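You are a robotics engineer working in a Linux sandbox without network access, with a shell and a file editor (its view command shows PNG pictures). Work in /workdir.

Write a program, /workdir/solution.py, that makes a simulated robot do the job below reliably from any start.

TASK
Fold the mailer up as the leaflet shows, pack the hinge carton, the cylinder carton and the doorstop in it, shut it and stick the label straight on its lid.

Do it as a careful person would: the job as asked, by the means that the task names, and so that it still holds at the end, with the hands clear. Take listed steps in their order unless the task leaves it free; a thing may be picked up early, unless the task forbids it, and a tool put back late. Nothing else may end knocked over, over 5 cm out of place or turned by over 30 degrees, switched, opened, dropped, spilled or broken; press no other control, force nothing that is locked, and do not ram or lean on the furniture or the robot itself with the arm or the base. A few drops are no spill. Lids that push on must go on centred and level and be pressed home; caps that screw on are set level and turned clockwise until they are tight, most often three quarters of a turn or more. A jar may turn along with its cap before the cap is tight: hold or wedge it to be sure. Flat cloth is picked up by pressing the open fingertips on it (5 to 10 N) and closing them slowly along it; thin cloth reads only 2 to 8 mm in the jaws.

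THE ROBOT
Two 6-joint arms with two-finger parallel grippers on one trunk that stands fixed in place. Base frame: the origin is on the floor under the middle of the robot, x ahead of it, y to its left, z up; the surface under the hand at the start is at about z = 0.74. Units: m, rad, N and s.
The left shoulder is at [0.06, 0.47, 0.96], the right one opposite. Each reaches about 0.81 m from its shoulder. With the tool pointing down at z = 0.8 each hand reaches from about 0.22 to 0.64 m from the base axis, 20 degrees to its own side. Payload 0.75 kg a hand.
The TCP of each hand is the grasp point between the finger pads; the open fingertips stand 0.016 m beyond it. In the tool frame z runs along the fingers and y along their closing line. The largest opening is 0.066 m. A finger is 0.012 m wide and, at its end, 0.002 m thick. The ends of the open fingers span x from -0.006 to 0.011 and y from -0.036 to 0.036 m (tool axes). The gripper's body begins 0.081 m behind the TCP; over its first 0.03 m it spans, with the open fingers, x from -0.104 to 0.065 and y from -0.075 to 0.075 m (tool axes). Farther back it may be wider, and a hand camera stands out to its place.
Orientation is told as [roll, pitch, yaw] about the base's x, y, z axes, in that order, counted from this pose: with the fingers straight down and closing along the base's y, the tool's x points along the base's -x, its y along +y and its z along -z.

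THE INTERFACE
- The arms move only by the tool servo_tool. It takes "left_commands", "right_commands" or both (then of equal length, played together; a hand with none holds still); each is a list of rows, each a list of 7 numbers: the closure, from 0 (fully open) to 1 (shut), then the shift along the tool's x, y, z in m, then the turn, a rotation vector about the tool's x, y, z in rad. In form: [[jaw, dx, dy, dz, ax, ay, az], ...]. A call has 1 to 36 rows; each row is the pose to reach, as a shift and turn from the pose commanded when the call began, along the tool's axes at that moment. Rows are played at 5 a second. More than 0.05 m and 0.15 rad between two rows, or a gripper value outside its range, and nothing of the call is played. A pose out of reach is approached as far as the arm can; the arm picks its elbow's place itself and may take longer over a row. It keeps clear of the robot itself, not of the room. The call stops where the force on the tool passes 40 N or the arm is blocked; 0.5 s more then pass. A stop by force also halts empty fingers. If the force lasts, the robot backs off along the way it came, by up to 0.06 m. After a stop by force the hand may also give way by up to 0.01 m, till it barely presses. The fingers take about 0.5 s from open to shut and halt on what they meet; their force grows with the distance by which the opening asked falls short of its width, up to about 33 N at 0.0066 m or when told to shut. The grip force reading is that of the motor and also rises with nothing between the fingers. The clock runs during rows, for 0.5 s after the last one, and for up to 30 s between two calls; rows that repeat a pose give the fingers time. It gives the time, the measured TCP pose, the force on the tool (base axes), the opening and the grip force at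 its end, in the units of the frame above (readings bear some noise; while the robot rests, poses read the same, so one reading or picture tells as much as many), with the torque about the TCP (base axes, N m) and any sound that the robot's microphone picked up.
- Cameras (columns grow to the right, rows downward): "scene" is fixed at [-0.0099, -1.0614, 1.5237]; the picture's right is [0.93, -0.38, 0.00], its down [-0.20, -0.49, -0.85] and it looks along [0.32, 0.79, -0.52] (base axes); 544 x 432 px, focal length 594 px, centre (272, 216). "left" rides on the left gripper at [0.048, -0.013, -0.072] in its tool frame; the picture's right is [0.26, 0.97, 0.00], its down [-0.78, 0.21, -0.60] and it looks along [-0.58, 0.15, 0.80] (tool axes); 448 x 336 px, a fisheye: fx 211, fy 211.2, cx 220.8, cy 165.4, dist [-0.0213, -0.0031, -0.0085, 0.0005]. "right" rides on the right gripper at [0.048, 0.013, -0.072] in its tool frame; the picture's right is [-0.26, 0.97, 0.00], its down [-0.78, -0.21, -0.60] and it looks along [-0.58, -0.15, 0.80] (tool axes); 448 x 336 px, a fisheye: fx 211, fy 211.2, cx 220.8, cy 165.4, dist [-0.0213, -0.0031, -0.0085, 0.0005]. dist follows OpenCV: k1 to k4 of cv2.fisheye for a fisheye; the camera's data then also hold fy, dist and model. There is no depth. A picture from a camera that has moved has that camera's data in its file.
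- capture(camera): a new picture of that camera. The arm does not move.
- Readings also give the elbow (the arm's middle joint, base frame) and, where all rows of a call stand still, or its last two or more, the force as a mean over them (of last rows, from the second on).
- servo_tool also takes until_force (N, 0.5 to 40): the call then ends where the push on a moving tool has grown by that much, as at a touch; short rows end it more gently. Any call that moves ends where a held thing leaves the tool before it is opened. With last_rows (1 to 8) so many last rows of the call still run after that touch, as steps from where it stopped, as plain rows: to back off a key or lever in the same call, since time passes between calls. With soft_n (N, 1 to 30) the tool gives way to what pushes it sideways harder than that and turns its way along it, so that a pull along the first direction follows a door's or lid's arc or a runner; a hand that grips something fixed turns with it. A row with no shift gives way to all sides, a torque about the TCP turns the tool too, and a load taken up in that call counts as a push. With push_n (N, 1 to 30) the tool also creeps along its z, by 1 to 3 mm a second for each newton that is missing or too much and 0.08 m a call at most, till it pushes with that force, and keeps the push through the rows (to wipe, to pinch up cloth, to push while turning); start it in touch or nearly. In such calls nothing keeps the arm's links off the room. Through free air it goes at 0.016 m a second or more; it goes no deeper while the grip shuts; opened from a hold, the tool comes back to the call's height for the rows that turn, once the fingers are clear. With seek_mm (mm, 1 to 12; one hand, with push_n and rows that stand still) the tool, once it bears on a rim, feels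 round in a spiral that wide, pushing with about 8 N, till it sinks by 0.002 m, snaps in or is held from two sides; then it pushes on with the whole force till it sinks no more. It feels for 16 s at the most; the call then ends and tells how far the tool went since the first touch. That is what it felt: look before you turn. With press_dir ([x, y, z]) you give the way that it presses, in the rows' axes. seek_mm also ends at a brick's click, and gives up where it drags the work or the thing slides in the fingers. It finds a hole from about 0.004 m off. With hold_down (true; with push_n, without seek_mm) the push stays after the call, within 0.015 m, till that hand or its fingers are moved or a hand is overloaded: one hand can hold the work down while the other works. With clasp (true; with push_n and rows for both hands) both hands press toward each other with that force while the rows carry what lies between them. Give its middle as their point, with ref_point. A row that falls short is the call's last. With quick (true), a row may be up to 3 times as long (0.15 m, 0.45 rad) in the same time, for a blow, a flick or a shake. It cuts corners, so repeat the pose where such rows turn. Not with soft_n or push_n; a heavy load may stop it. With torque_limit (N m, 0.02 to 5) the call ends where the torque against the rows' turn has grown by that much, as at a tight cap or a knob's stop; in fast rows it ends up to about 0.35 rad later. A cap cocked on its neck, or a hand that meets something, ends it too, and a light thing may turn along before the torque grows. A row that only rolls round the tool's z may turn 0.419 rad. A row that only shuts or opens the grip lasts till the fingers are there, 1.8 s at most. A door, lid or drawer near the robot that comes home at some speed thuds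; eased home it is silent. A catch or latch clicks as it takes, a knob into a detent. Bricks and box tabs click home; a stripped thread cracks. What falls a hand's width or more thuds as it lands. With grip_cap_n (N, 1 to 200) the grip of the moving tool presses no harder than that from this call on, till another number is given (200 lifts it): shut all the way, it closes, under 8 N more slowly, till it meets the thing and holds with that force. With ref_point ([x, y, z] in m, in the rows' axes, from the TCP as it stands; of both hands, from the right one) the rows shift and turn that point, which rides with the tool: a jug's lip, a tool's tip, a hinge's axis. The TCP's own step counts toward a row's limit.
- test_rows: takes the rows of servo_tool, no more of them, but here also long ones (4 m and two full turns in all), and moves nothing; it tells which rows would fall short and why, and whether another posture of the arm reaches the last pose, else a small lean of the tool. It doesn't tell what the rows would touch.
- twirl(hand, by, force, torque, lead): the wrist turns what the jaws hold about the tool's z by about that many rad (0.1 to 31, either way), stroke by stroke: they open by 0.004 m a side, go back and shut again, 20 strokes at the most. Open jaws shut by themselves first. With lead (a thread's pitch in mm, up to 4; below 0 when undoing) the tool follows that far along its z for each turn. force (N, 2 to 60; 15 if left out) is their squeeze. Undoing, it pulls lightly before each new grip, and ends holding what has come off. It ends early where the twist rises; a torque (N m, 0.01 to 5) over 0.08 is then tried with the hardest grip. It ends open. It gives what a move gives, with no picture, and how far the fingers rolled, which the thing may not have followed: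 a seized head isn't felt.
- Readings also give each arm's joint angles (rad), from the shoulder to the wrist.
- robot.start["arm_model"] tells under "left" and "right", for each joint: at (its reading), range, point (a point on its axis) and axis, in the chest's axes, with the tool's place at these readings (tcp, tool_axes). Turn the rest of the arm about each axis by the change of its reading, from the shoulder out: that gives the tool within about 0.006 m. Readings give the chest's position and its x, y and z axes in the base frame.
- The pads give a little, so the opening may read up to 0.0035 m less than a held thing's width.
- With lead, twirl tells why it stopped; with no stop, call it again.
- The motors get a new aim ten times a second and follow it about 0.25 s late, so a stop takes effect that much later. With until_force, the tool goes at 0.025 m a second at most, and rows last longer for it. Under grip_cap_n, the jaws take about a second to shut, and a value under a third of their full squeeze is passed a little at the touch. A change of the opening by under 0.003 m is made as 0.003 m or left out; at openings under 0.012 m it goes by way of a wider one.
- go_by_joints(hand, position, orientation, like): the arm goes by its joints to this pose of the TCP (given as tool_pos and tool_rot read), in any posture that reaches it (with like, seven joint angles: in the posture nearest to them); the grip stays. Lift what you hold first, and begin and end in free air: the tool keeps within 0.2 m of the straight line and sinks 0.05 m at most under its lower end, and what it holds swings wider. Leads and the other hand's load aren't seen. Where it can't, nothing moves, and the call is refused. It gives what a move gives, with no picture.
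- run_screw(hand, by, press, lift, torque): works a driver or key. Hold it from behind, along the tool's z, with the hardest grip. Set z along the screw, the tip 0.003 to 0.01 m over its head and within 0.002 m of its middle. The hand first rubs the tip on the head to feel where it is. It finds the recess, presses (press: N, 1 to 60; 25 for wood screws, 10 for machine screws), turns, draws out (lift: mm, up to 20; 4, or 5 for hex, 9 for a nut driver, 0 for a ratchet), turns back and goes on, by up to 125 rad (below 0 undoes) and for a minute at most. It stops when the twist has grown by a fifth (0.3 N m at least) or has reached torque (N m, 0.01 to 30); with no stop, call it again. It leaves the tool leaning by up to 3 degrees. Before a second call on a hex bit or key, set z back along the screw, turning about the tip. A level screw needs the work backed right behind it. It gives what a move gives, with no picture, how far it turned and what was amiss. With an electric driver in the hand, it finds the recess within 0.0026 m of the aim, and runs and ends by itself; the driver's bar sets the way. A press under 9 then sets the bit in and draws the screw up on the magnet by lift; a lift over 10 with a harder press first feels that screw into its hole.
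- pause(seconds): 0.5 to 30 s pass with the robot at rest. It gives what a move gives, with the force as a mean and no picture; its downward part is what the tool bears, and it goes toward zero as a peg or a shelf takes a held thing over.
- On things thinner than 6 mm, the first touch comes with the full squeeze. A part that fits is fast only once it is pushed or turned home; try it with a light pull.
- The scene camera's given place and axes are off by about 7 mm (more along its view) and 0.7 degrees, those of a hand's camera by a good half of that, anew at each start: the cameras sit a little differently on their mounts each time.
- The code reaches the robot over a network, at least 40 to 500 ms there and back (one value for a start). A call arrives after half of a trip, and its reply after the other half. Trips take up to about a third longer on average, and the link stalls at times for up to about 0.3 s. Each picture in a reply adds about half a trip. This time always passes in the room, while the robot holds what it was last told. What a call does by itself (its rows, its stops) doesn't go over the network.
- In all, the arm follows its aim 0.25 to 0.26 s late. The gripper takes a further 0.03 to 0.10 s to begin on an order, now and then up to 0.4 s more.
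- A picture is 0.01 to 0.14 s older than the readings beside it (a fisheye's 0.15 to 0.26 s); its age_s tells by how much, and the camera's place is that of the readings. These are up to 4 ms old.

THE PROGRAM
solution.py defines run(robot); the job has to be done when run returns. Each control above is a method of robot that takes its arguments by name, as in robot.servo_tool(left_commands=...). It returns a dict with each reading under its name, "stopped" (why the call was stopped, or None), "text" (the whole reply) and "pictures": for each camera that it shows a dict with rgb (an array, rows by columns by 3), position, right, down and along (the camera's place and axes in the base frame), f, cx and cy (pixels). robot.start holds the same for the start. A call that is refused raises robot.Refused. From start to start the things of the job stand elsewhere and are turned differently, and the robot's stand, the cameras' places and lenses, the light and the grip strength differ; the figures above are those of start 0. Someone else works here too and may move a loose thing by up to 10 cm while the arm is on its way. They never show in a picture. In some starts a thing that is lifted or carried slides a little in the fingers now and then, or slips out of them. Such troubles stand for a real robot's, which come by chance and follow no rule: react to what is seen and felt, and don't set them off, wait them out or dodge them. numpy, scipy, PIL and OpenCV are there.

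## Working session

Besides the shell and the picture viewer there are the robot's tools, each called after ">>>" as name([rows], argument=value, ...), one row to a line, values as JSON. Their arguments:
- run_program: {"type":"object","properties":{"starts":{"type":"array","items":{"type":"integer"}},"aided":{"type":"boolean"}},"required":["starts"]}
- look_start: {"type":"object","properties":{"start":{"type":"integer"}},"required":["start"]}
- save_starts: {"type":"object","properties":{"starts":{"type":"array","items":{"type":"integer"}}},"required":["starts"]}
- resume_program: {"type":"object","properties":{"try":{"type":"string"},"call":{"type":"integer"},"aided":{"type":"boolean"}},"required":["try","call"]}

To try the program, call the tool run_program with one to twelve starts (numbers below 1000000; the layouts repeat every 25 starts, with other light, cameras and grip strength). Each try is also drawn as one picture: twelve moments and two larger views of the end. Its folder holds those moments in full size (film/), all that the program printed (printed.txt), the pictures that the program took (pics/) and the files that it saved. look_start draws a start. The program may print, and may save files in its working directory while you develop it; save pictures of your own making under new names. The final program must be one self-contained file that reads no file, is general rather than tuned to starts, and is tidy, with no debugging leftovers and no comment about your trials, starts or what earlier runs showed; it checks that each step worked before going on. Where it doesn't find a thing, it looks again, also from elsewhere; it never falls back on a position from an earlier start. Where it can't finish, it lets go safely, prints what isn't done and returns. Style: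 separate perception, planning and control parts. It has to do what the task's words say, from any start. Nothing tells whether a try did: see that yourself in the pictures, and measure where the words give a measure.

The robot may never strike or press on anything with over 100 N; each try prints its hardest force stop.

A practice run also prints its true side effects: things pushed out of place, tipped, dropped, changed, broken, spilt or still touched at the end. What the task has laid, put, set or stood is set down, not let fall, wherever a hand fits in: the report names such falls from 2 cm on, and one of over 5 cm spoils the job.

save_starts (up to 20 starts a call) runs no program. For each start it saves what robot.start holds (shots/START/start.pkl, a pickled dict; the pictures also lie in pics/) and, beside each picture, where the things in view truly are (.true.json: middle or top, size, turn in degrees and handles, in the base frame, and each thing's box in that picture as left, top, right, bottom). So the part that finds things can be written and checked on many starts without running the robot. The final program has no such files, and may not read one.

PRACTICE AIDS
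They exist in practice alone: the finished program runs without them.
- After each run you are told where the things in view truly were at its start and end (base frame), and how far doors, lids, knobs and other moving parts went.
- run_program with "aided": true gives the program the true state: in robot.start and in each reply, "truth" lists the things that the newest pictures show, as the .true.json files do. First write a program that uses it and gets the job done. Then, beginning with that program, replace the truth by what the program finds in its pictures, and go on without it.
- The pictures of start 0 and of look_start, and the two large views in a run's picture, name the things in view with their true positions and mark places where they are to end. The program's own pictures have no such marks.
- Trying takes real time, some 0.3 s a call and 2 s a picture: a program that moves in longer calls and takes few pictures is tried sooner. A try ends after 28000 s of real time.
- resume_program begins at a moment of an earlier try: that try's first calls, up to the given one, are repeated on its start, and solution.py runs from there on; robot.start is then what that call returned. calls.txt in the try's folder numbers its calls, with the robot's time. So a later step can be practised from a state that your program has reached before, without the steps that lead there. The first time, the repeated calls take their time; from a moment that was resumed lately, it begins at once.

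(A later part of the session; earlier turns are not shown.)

```bash
cd /workdir; wc -l src/*.py dev/*.py; cat src/a_geometry.py
```

```text
  357 src/a_geometry.py
  383 src/b_perception.py
  238 src/c_control.py
  291 src/d_planning.py
   27 dev/cam.py
   66 dev/check.py
   35 dev/errfit.py
   63 dev/flatfit.py
  108 dev/harness.py
   31 dev/kin0.py
   30 dev/layouts.py
    7 dev/mosaic.py
   12 dev/sel.py
   73 dev/steps.py
 1721 total
"""Fold a roll-end mailer, pack three things in it, shut it and stick a label on its lid.

Parts: geometry (arms, cameras, the card), perception, control, planning, and the job itself.
Lengths are in metres and angles in radians, unless a name or a comment says mm or degrees.
"""
import heapq
import re

import cv2
import numpy as np
from scipy.ndimage import gaussian_filter, map_coordinates
from scipy.spatial import ConvexHull
from scipy.spatial.transform import Rotation

# ======================================================================================
# Geometry
# ======================================================================================

HANDS = ("left", "right")
SIDE = {"left": 1, "right": -1}
OTHER = {"left": "right", "right": "left"}
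EX, EY, EZ = np.eye(3)
MM, DEG = 0.001, np.pi / 180
TABLE_Z = 0.74
TOOL_DOWN = np.diag([-1.0, 1.0, -1.0])
TIP = np.array([5.0, 0.0, 16.0]) * MM       # the point between the fingertips, from the TCP
MAX_OPENING = 0.066


class Setback(Exception):
    """A step that could not be done."""


def unit(v):
    v = np.asarray(v, float)
    return v / (np.linalg.norm(v, axis=-1, keepdims=True) + 1e-12)


def wrap(angle, period=2 * np.pi):
    return (angle + period / 2) % period - period / 2


def skew(v):
    return np.array([[0, -v[2], v[1]], [v[2], 0, -v[0]], [-v[1], v[0], 0]])


def turn(rotvec):
    angle = np.sqrt(rotvec[0] ** 2 + rotvec[1] ** 2 + rotvec[2] ** 2)
    if angle < 1e-9:
        return np.eye(3)
    k = skew(rotvec) / angle
    return np.eye(3) + np.sin(angle) * k + (1 - np.cos(angle)) * k @ k


def rotvec(matrix):
    return Rotation.from_matrix(matrix).as_rotvec()


class Pose:
    """A rigid transform; `a @ b` chains two, `a(points)` maps points."""

    def __init__(self, p=(0, 0, 0), R=None):
        self.p = np.array(p, float)
        self.R = np.eye(3) if R is None else np.array(R, float)

    def __matmul__(self, other):
        return Pose(self.p + self.R @ other.p, self.R @ other.R)

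    def __call__(self, points):
        return np.asarray(points, float) @ self.R.T + self.p

    def inverse(self):
        return Pose(-self.R.T @ self.p, self.R.T)

    def shifted(self, by):
        return Pose(self.p + by, self.R)

    def toward(self, other, share):
        spin = turn(rotvec(self.R.T @ other.R) * share)
        return Pose(self.p + (other.p - self.p) * share, self.R @ spin)

    def gap(self, other):
        """Distance and angle to another pose."""
        return np.linalg.norm(other.p - self.p), np.linalg.norm(rotvec(self.R.T @ other.R))


class Hold(Pose):
    """A pose of the point between a gripper's fingertips, and the opening between them."""

    def __init__(self, pose, opening):
        super().__init__(pose.p, pose.R)
        self.opening = opening

    def moved(self, transform):
        return Hold(transform @ self, self.opening)

    def shifted(self, by):
        return Hold(super().shifted(by), self.opening)

    def backed(self, by):
        return self.shifted(-self.R[:, 2] * by)

    def opened(self, opening):
        return Hold(self, opening)

    def toward(self, other, share):
        return Hold(super().toward(other, share), self.opening + (other.opening - self.opening) * share)

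    def sided(self, hand):
        """A hold given for the left hand, for either hand."""
        flip = np.array([1, SIDE[hand], 1])
        return Hold(Pose(self.p * flip, self.R * np.outer(flip, flip)), self.opening)


def about(point, spin):
    """The transform that turns by a rotation vector about a point."""
    R = turn(spin)
    return Pose(point - R @ point, R)


def on_table(x, y, yaw):
    return Pose((x, y, TABLE_Z), turn(EZ * yaw))


def tool_axes(pointing, looking):
    """Tool axes with the fingers along `pointing` and the camera facing nearest to `looking`."""
    z = unit(pointing)
    x = -unit(looking - z * (z @ looking))
    return np.column_stack([x, np.cross(z, x), z])


def leaning(heading, tilt, looking):
    """Tool axes with the fingers tilted from straight down toward `heading` (all in degrees)."""
    ahead = turn(EZ * heading * DEG) @ EX
    return turn(np.cross(ahead, EZ) * tilt * DEG) @ turn(EZ * looking * DEG) @ TOOL_DOWN


class Kinematics:
    """The six joints of one arm, from the robot's own description of it."""

    JOINTS = [0, 1, 3, 4, 5, 6]

    def __init__(self, model, chest):
        pick = lambda key: np.array(model[key], float)[self.JOINTS]
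        self.home, self.limits = pick("at"), pick("range")
        self.points, self.axes = pick("point") + chest, unit(pick("axis"))
        axes = Rotation.from_matrix(np.array(model["tool_axes"]).T).as_matrix()
        self.tool = Pose(np.array(model["tcp"]) + chest, axes)

    def chain(self, q):
        """The TCP's pose, and a point and the axis of each joint."""
        R, t = np.eye(3), np.zeros(3)
        points, axes = np.empty((6, 3)), np.empty((6, 3))
        for i in range(6):
            points[i], axes[i] = R @ self.points[i] + t, R @ self.axes[i]
            R = R @ turn(self.axes[i] * (q[i] - self.home[i]))
            t = points[i] - R @ self.points[i]
        return Pose(t, R) @ self.tool, points, axes

    def forward(self, q):
        return self.chain(q)[0]

    def jacobian(self, q, point=None):
        pose, points, axes = self.chain(q)
        point = pose.p if point is None else point
        return np.vstack([np.cross(axes, point - points).T, axes.T])

    def inverse(self, goal, near=None):
        """The joint angles that reach a pose, or None: those next to `near`, else with the wrist bent down."""
        q = self._solve(goal, self.home if near is None else near)
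        if q is not None and near is None:
            q[3:] = wrap(q[3:] if wrap(q[4]) > 0 else q[3:] * (1, -1, 1) + (np.pi, 0, np.pi))
        return q if q is not None and (self.limits[:, 0] < q).all() and (q < self.limits[:, 1]).all() else None

    def _solve(self, goal, q):
        q = np.array(q, float)
        for _ in range(40):
            pose, points, axes = self.chain(q)
            error = np.r_[goal.p - pose.p, rotvec(goal.R @ pose.R.T)]
            if np.abs(error).max() < 5e-5:
                return q
            J = np.vstack([np.cross(axes, pose.p - points).T, axes.T])
            step = np.linalg.solve(J.T @ J + 1e-5 * np.eye(6), J.T @ error)
            q = q + step * min(1, 0.5 / np.abs(step).max())
            q[2] = max(q[2], 0.1)
        return None


class Lens:
    """A pinhole or fisheye camera model; points and rays are in the camera's axes."""

    def __init__(self, data):
        self.focal = np.array([data["f"], data.get("fy", data["f"])], float)
        self.centre = np.array([data["cx"], data["cy"]], float)
        self.dist = np.array(data["dist"], float) if data.get("model") == "fisheye" else None

    def _stretch(self, angle):
        a2 = angle * angle
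        return 1 + a2 * (self.dist[0] + a2 * (self.dist[1] + a2 * (self.dist[2] + a2 * self.dist[3])))

    def project(self, points):
        xy, z = points[..., :2], points[..., 2:]
        if self.dist is None:
            return self.centre + self.focal * xy / np.maximum(z, 1e-3)
        radius = np.linalg.norm(xy, axis=-1, keepdims=True) + 1e-12
        angle = np.arctan2(radius, z)
        return self.centre + self.focal * xy / radius * angle * self._stretch(np.minimum(angle, 1.2))

    def rays(self, pixels):
        xy = (np.asarray(pixels, float) - self.centre) / self.focal
        if self.dist is None:
            return unit(np.concatenate([xy, np.ones_like(xy[..., :1])], -1))
        radius = np.linalg.norm(xy, axis=-1, keepdims=True) + 1e-12
        angle = radius
        for _ in range(8):
            angle = radius / self._stretch(np.minimum(angle, 1.2))
        return np.concatenate([np.sin(angle) * xy / radius, np.cos(angle)], -1)


def block(x, y, z):
    return np.array([(a, b, c) for a in x for b in y for c in z], float) * MM


def gripper_parts(opening):
    """Convex pieces of the gripper, as corner points in the frame of the fingertips."""
    parts = []
    for side in (1, -1):
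        sections = (((-5, 5), 2, 0), ((-24, 14), 20, -46), ((-35, 25), 28, -68))
        finger = np.vstack([block(x, (0, side * thick), (z,)) for x, thick, z in sections])
        parts.append(finger + EY * side * opening / 2)
        parts.append(block((-28, 20), (0, side * 30), (-68, -90)) + EY * side * opening / 2)
    parts.append(block((-40, 30), (-76, 76), (-84, -128)))
    parts.append(block((-35, 25), (-30, 30), (-128, -240)))
    parts.append(block((-110, -40), (-22, 22), (-95, -143)))
    parts.append(block((30, 60), (-25, 25), (-78, -108)))
    return parts


def box_cloud(corners, step=0.02):
    """Points all over a box given by its eight corners, in the order of `block`."""
    spans = corners[[4, 2, 1]] - corners[0]
    shares = np.stack(np.meshgrid(*(np.linspace(0, 1, int(np.linalg.norm(span) / step) + 2) for span in spans)), -1)
    shares = shares.reshape(-1, 3)
    return corners[0] + shares[((shares == 0) | (shares == 1)).any(1)] @ spans


CARD = 2.8 * MM          # thickness of the card
HINGES = ["front", "back", "lid", "tuck"] + [
    f"{hand} {part}" for hand in HANDS
    for part in ("front ear", "back ear", "outer", "top", "inner", "wing")]


class Panel:
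    """One stiff piece of the blank. It is described as it lies flat, in the mailer's frame:
    the origin under the middle of the floor, x toward the lid, y to the left."""

    def __init__(self, name, parent, hinge, outward, outline):
        self.name, self.parent = name, parent
        self.outward = np.array([*outward, 0.0])
        self.pivot = np.array([*hinge, 0.0]) * MM + EZ * CARD / 2
        self.axis = np.cross(self.outward, EZ)
        flat = np.array(outline, np.float32)
        hull = cv2.convexHull(flat, clockwise=False)[:, 0].astype(float) * MM
        along = unit(np.roll(hull, -1, 0) - hull)
        self.normals = np.column_stack([along[:, 1], -along[:, 0]])
        self.offsets = (self.normals * hull).sum(1)
        self.corners = np.column_stack([hull, np.full(len(hull), CARD / 2)])
        grid = np.mgrid[-0.126:0.3:0.014, -0.238:0.24:0.014, CARD / 2:CARD].reshape(3, -1).T
        rim = [np.linspace(a, b, int(np.linalg.norm(b - a) / 0.01) + 1, endpoint=False)
               for a, b in zip(self.corners, np.roll(self.corners, -1, 0))]
        self.cloud = np.vstack(rim + [grid[self.outside_by(grid) < -0.004]])

    def outside_by(self, flat_points):
        """How far points of the panel's plane lie outside its outline."""
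        return (flat_points[..., :2] @ self.normals.T - self.offsets).max(-1)


def make_panels():
    def both(half):
        return half + [(x, -y) for x, y in half]

    panels = [
        Panel("floor", None, (0, 0), (0, 0), both([(-61.5, 103.2), (61.5, 103.2)])),
        Panel("front", "floor", (-61.5, 0), (-1, 0), both([(-61.5, 100), (-124.5, 100)])),
        Panel("back", "floor", (61.5, 0), (1, 0), both([(61.5, 100), (124.7, 100)])),
        Panel("lid", "back", (124.7, 0), (1, 0), both([(124.7, 92), (244.3, 92)])),
        Panel("tuck", "lid", (244.3, 0), (1, 0),
              both([(244.3, 87), (278, 87), (289, 84), (297, 76), (300, 65)]))]
    ear = [(65, 100), (65, 152), (68.5, 155.4), (107.4, 155.4), (120.5, 132.6), (122.8, 100)]
    wing = [(127, 92), (128, 100), (131.5, 108.5), (137.5, 116.5), (145.5, 123.7),
            (162.6, 136.3), (177.5, 145), (218.5, 145), (237, 92)]
    for hand, s in SIDE.items():
        def add(part, parent, hinge, outline):
            panels.append(Panel(f"{hand} {part}", parent, (0, s * hinge), (0, s),
                                [(x, s * y) for x, y in outline]))

        def band(x0, y0, x1, y1):
            return [(-x0, y0), (x0, y0), (x1, y1), (-x1, y1)]

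        add("front ear", "front", 100, [(-x, y) for x, y in ear])
        add("back ear", "back", 100, ear)
        add("outer", "floor", 103.2, band(62.5, 103.2, 62.5, 166.4))
        add("top", f"{hand} outer", 166.4, band(58.3, 166.4, 58.3, 173.3))
        add("inner", f"{hand} top", 173.3, band(58.3, 173.3, 55.3, 232.6))
        add("wing", "lid", 92, wing)
    return {panel.name: panel for panel in panels}


PANELS = make_panels()


class Mailer:
    """The mailer's shape: where its floor lies and how far each crease is folded."""

    def __init__(self, place, angles):
        self.place = np.array(place, float)
        self.angle = dict(angles)
        self.base = on_table(*self.place)
        self.frame = {"floor": self.base}
        for name in HINGES:
            panel = PANELS[name]
            self.frame[name] = self.frame[panel.parent] @ about(panel.pivot, panel.axis * self.angle[name])

    def folded(self, changes):
        """The same mailer with some creases at other angles (in degrees)."""
        return Mailer(self.place, {**self.angle, **{k: v * DEG for k, v in changes.items()}})

    def degrees(self, name):
        return self.angle[name] / DEG

    def hinge(self, name):
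        return self.frame[name](PANELS[name].pivot), self.frame[name].R @ PANELS[name].axis

    def corners(self, name):
        return self.frame[name](PANELS[name].corners)

    def cloud(self):
        return np.vstack([self.frame[name](panel.cloud) for name, panel in PANELS.items()])

    def cast(self, origin, rays):
        """For each panel (rows) and ray (columns), the distance at which the ray meets it."""
        hits = np.full((len(PANELS), len(rays)), np.inf)
        for row, (name, panel) in enumerate(PANELS.items()):
            frame = self.frame[name]
            start, way = frame.R.T @ (origin - frame.p), rays @ frame.R
            face = CARD if start[2] > CARD / 2 else 0.0
            reach = (face - start[2]) / np.where(np.abs(way[:, 2]) < 1e-9, 1e-9, way[:, 2])
            inside = (reach > 0) & (panel.outside_by(start + way * reach[:, None]) < 0)
            hits[row, inside] = reach[inside]
        return hits


def carried_by(name):
    """The creases that move a panel."""
    return [] if name == "floor" else [name] + carried_by(PANELS[name].parent)
```

```bash
cd /workdir; cat src/d_planning.py
```

```text
# ======================================================================================
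# Planning
# ======================================================================================

class Obstacles:
    """A cloud of points that a hand has to keep clear of, besides the table and the robot's stand."""

    STAND_X, STAND_Z = 0.175, 0.86
    PLANES = [np.unique(ConvexHull(part).equations.round(5), axis=0) for part in gripper_parts(0)]
    LOAD = block((-48, 48), (-30, 30), (-20, 8))

    def __init__(self, clouds, loaded=False):
        self.points = np.vstack([np.empty((0, 3)), *clouds])
        self.loaded = loaded

    def clearance(self, hold, table=True):
        """How far a gripper at this hold is from the nearest obstacle (below 0: in it)."""
        parts = gripper_parts(hold.opening) + [self.LOAD] * self.loaded
        corners = hold(np.vstack(parts))
        least = np.maximum(corners[:, 0] - self.STAND_X, corners[:, 2] - self.STAND_Z).min() + 0.02
        least = min(least, 0.06, corners[:, 2].min() - TABLE_Z if table else 1.0)
        points = hold.inverse()(self.points)
        points = points[(np.abs(points - (-0.025, 0, -0.115)) < (0.145, 0.135, 0.185)).all(1)]
        for k, part in enumerate(parts):
            gaps = np.maximum(part.min(0) - points, points - part.max(0)).max(1)
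            if k in (0, 2):
                near = points[gaps < least] - EY * (1 - k) * hold.opening / 2
                gaps = np.maximum(gaps[gaps < least], (near @ self.PLANES[k][:, :3].T + self.PLANES[k][:, 3]).max(1))
            least = gaps.min(initial=least)
        return least


def arm_cloud(estimator, hand, q, opening):
    """Points on a gripper and its forearm."""
    hold = estimator.tip(hand, q)
    parts = gripper_parts(opening)
    fingers = [np.linspace(part[:4], part[-4:], 5).reshape(-1, 3) for part in parts[0:3:2]]
    joints = estimator.kinematics[hand].chain(q)[1]
    forearm = np.linspace(joints[2], joints[4], 16)[:, None] + np.vstack([np.eye(3), -np.eye(3)]) * 0.03
    return np.vstack([hold(np.vstack(fingers + [box_cloud(part) for part in parts[4:]])), forearm.reshape(-1, 3)])


def find_route(estimator, hand, start, goal, opening, obstacles, margin):
    """Joint readings, from `start` to `goal`, between which the hand can move straight with room to spare."""
    def hold(q):
        return Hold(estimator.tip(hand, q), opening)

    nodes, ends = [start, goal], [hold(start), hold(goal)]
    tight = [min(obstacles.clearance(end), margin) - 1.5 * MM for end in ends]
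    for q, end in zip((start, goal), ends):
        out, other = EY * SIDE[hand], ends[end is ends[0]]
        shifts = [EZ * 0.04, EZ * 0.09, EZ * 0.15, -end.R[:, 2] * 0.05, -end.R[:, 2] * 0.1,
                  out * 0.1, out * 0.2, out * 0.1 + EZ * 0.08, out * 0.2 + EZ * 0.08,
                  -EX * 0.04 + EZ * 0.08, -EX * 0.06 + out * 0.12 + EZ * 0.08, other.p - end.p + EZ * 0.08,
                  np.array([0.33, SIDE[hand] * 0.3, 0.92]) - end.p]
        found = (estimator.joints_for(hand, end.shifted(shift), q) for shift in shifts)
        nodes += [q for q in found if q is not None and q[2] > 0.25 and obstacles.clearance(hold(q)) > margin * 0.8]

    def length(a, b):
        return np.linalg.norm((a - b) * (0.5, 0.5, 0.35, 0.15, 0.25, 0.12))

    def free(a, b):
        shares = np.linspace(0, 1, int(length(a, b) / 0.015) + 3)[1:-1]
        for share in shares[np.argsort(np.arange(len(shares)) % 4, kind="stable")]:
            q = a + (b - a) * share
            wanted = min(margin * 0.8, *(room + 0.12 * length(q, end) for room, end in zip(tight, (start, goal))))
            if obstacles.clearance(hold(q)) < wanted:
                return False
        return True

    queue, reached = [(0.0, 0.0, [0])], set()
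    while queue:
        _, cost, path = heapq.heappop(queue)
        last = nodes[path[-1]]
        if path[-1] in reached or (len(path) > 1 and not free(nodes[path[-2]], last)):
            continue
        if path[-1] == 1:
            return [nodes[k] for k in path]
        reached.add(path[-1])
        for k, node in enumerate(nodes):
            if k not in reached:
                further = cost + length(last, node) + 0.01
                heapq.heappush(queue, (further + length(node, goal), further, path + [k]))
    return None


# Strokes are laid out for the left hand, in the mailer's frame, in mm and degrees.

def at(point, axes, opening=66.0, finger=0):
    """The hold that puts one fingertip (+1 or -1 along the tool's y), or their middle, at a point."""
    middle = np.asarray(point, float) - axes[:, 1] * finger * opening / 2
    return Hold(Pose(middle * MM, axes), opening * MM)


def resting(hold, z):
    """The same hold at the height at which its lowest point is at z."""
    return hold.shifted(EZ * (z * MM - hold(np.vstack(gripper_parts(hold.opening)))[:, 2].min()))


def on_panel(name, angles, pose, opening):
    """A hold that rides on a panel, given as if the blank lay flat."""
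    shape = Mailer((0, 0, 0), {hinge: angles.get(hinge, 0) * DEG for hinge in HINGES})
    return Hold(shape.base.inverse() @ shape.frame[name] @ pose, opening * MM)


class Flap:
    """A flap with a level crease, worked by a hand whose jaws close across that crease."""

    def __init__(self, crease, outward, length, looking, forward=0):
        self.forward = forward
        self.crease, self.outward, self.length, self.looking = np.array([*crease, 0.0]), outward, length, looking
        self.finger = int(np.sign(self.axes(0)[:, 1] @ outward))

    def axes(self, tilt, forward=0):
        return turn(np.cross(EZ, self.outward) * tilt * DEG) @ leaning(0, forward, self.looking)

    def point(self, radius, angle, behind=1.4):
        """A point at or `behind` the middle of the card when the flap is folded up by `angle`."""
        c, s = np.cos(angle * DEG), np.sin(angle * DEG)
        return self.crease + self.outward * (radius * c + behind * s) + EZ * (1.4 + radius * s - behind * c)

    def outer_finger(self, point, tilt, opening=66.0):
        return at(point, self.axes(tilt, self.forward), opening, self.finger)

    def prise(self, forward, top, jaws=66.0):
        """One finger on the table at the flap's edge, one on the card behind its crease; then rock."""
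        corner = EZ * 5 * np.sin(forward * DEG)
        anchor = self.crease + self.outward * (self.length + 1 - jaws) + EZ * 2.8

        def edge(gap, z):
            return at(self.point(self.length + gap, 0) + EZ * z + corner, self.axes(7, forward), jaws, self.finger)

        def rocked(angle):
            span = self.point(self.length + 1, angle) - anchor
            tilt = -np.arctan2(span[2], span @ self.outward) / DEG
            return at(anchor + corner, self.axes(tilt, forward), np.linalg.norm(span), -self.finger)

        return ([edge(12, 70), edge(8, 8)], [edge(5, -1), edge(-1, -1)],
                [rocked(angle) for angle in np.linspace(0, top, 8)])

    def scoop(self, tilt, opening):
        """Slide the outer finger along the table under the raised edge."""
        return [resting(self.outer_finger(self.point(self.length + gap, 0), tilt, opening), z)
                for gap, z in ((15, 45), (13, 7), (8, -0.5), (-6, -0.5))]


WALL_SIDE = {"back": 1, "front": -1}
# How the ear is bent and how the fingers swivel on it (degrees), at each angle of its wall.
WALL_ANGLES = (0, 22, 44, 66, 88, 110, 132, 146)
EAR_BEND = (45, 45, 30, 15, 0, -15, -30, -38)
EAR_SWIVEL = {"back": (0, 15, 30, 45, 45, 45, 45, 45), "front": (-8, 10, 29, 43, 47, 52, 52, 52)}


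def ear_flap(wall):
    s = WALL_SIDE[wall]
    return Flap((s * 95, 100), EY, 55.4, 180 if s > 0 else 0, EAR_SWIVEL[wall][0])


def ear_pinch(wall, angle, opening=0.0):
    """The hold on an ear by which its wall is folded to `angle`."""
    s = WALL_SIDE[wall]
    bend, swivel = (np.interp(angle, WALL_ANGLES, table) for table in (EAR_BEND, EAR_SWIVEL[wall]))
    axes = turn(-EZ * s * swivel * DEG) @ leaning(-90, 90, ear_flap(wall).looking)
    pose = Pose(np.array([s * 97, 126, 1.4]) * MM, axes)
    return on_panel(f"left {wall} ear", {wall: angle, f"left {wall} ear": bend}, pose, opening)


def inner_wall_hold(z):
    return at((0, 212, z), leaning(-90, 8, 90))


def ear_sweep(wall, wall_angle, last=140):
    """Shut fingers push an ear in from behind."""
    s, ear = WALL_SIDE[wall], f"left {wall} ear"
    axes = leaning(-90, 42, 180) if s > 0 else leaning(-92, 45, 0)

    def key(angle, behind):
        point = Pose(np.array([s * 90, 141, -behind]) * MM)
        return Hold(Pose(on_panel(ear, {wall: wall_angle, ear: angle}, point, 0).p, axes), 0.0)

    first = key(0, 36)
    return [first.backed(0.05), first] + [key(angle, np.interp(angle, (10, 90), (14, 3)))
                                          for angle in np.linspace(10, last, 7)]


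SIDE_WALL = Flap((0, 103.2), EY, 129.4, 0)


def front_hold(x=-61.5, z=36, opening=0):
    """The hold on the front wall from above."""
    return at((x, 58, z), leaning(0, 0, 90), opening)


def side_lift():
    """One finger goes under the side's raised edge and stands the side up."""
    def key(radius, angle, tilt, forward):
        return at(SIDE_WALL.point(radius, angle, 2) - EX * 10, SIDE_WALL.axes(tilt, forward), 50, SIDE_WALL.finger)

    under = [key(150, 25, 38, 0), key(146, 5.5, 38, 0), key(114, 7, 38, 0)]
    rise = [key(113, *row) for row in ((18, 38, 0), (32, 38, 0), (46, 35, 3), (60, 28, 10), (74, 22, 18), (88, 20, 22))]
    away = [key(113, 65, 24, 15), key(113, 45, 30, 8), key(160, 40, 30, 8)]
    return under, rise, away


def ear_clamp(wall_angle, ear_angle=68):
    """Level fingers bear on the back ear's corner and draw its wall up, till they lie across both ears."""
    angles = {"back": wall_angle, "left back ear": ear_angle}
    x, y, z = on_panel("left back ear", angles, Pose(np.array([107.4, 155.4, 1.4]) * MM), 0).p / MM
    axes = leaning(-90, 75, -90)
    bearing = np.array([x - 8, y, z + 9 * np.tan(max(wall_angle - 60, 0) * DEG)])
    return at(bearing - axes @ (13, 0, -38), axes, 4)


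def side_roll():
    """The inner fingertip stands the side up and rolls it over; then the jaws close on the double wall."""
    def key(y, z, tilt, forward, opening):
        return at((-7, y, z), SIDE_WALL.axes(tilt, forward), opening, -SIDE_WALL.finger)

    def rolled(angle, radius, tilt, opening):
        c, s = np.cos(angle * DEG), np.sin(angle * DEG)
        return key(103.2 - 3.5 * (1 - c) - radius * s + 3 * c, 64.6 + 3.5 * s + radius * c + 3 * s,
                   tilt, 22, opening)

    stand = [key(*SIDE_WALL.point(radius, angle, 4)[1:], tilt, forward, 8) for radius, angle, tilt, forward
             in ((160, 32, 42, 0), (122, 30, 42, 0), (120, 45, 40, 2), (118, 60, 30, 10), (117, 75, 22, 18))]
    roll = [rolled(*row) for row in ((0, 54, 20, 8), (25, 52, 18, 8), (50, 49, 15, 25), (75, 47, 10, 55),
                                     (100, 47, 5, 60), (120, 49, 0, 56), (138, 52, 0, 45), (152, 54, 0, 36))]
    return stand, roll, at((-7, 99.8, 17), SIDE_WALL.axes(0, 22), 0)


def on_tuck(lid, tuck, radius, axes, opening, y=40, behind=-1.4):
    """A hold at a point of the tuck flap, `radius` from its crease."""
    point = Pose(np.array([244.3 + radius, y, -behind]) * MM)
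    return Hold(Pose(on_panel("tuck", {"back": 89, "lid": lid, "tuck": tuck}, point, 0).p, axes), opening * MM)


def tuck_fork(lid, tuck, radius, opening):
    """The jaws straddle the tuck flap from its free edge."""
    return on_tuck(lid, tuck, radius, leaning(0, lid + tuck - 1, -90), opening, 62)


def wing_sweep(last=175):
    """Shut fingers push a wing in from behind."""
    axes = leaning(-72, 55, 180)

    def key(angle, behind):
        point = Pose(np.array([196, 134, -behind]) * MM)
        return Hold(Pose(on_panel("left wing", {"back": 89, "left wing": angle}, point, 0).p, axes), 0.0)

    first = key(0, 33)
    return [first.backed(0.05), first] + [key(angle, np.interp(angle, (10, 90), (14, 3)))
                                          for angle in np.linspace(10, last, 7)]


def tuck_pinch(lid, tuck, opening, y=72):
    """The hold on the tuck flap from its side."""
    return on_tuck(lid, tuck, 31, turn(-EY * (lid + tuck - 1) * DEG) @ tool_axes(-EY, -EZ), opening, y)


def backstop(gap=0):
    """Open fingers behind the back wall, so that the box cannot slide away."""
    return at((68 + gap, 12, 33), tool_axes(np.array([-0.38, -0.6, -0.7]), EX), 54)


def on_lid(lid, radius, behind, y):
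    """A point of the lid's outer face, `radius` from its crease."""
    return on_panel("lid", {"back": 89, "lid": lid}, Pose(np.array([124.7 + radius, y, -behind]) * MM), 0).p / MM


def lid_cradle(start):
    """One finger folds the tuck flap and leads it in behind the front wall; the other shuts the lid."""
    y = -6

    def axes(tilt):
        return turn(-EY * tilt * DEG) @ leaning(-90, 14, -90)

    def on_flap(lid, tuck, radius):
        return on_tuck(lid, tuck, radius, np.eye(3), 0, y, 1).p / MM

    def both(lid, tuck, radius, off):
        rear, front = on_lid(lid, np.interp(lid, (50, 70), (100, 90)), off, y), on_flap(lid, tuck, radius)
        x, _, z = rear - front
        return at((rear + front) / 2, axes(np.arctan2(z, x) / DEG), np.hypot(x, z))

    def rear_only(lid, tilt):
        return at(on_lid(lid, 90, 0, y), axes(tilt), 34, 1)

    lower = [at(on_flap(lid, 52, 24), axes(10), 48, -1) for lid in np.linspace(min(start, 42), 43, 3)]
    fold = [both(*row) for row in ((47, 58, 26, 10), (49, 68, 27, 9), (51, 83, 28, 7), (53, 98, 29, 4),
                                   (55, 113, 30, 1), (62, 114, 30, 0), (70, 112, 28, 0))]
    return [lower[0].backed(0.05)] + lower + fold, [rear_only(77, 15), rear_only(85, 0), rear_only(91, -5)]
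```

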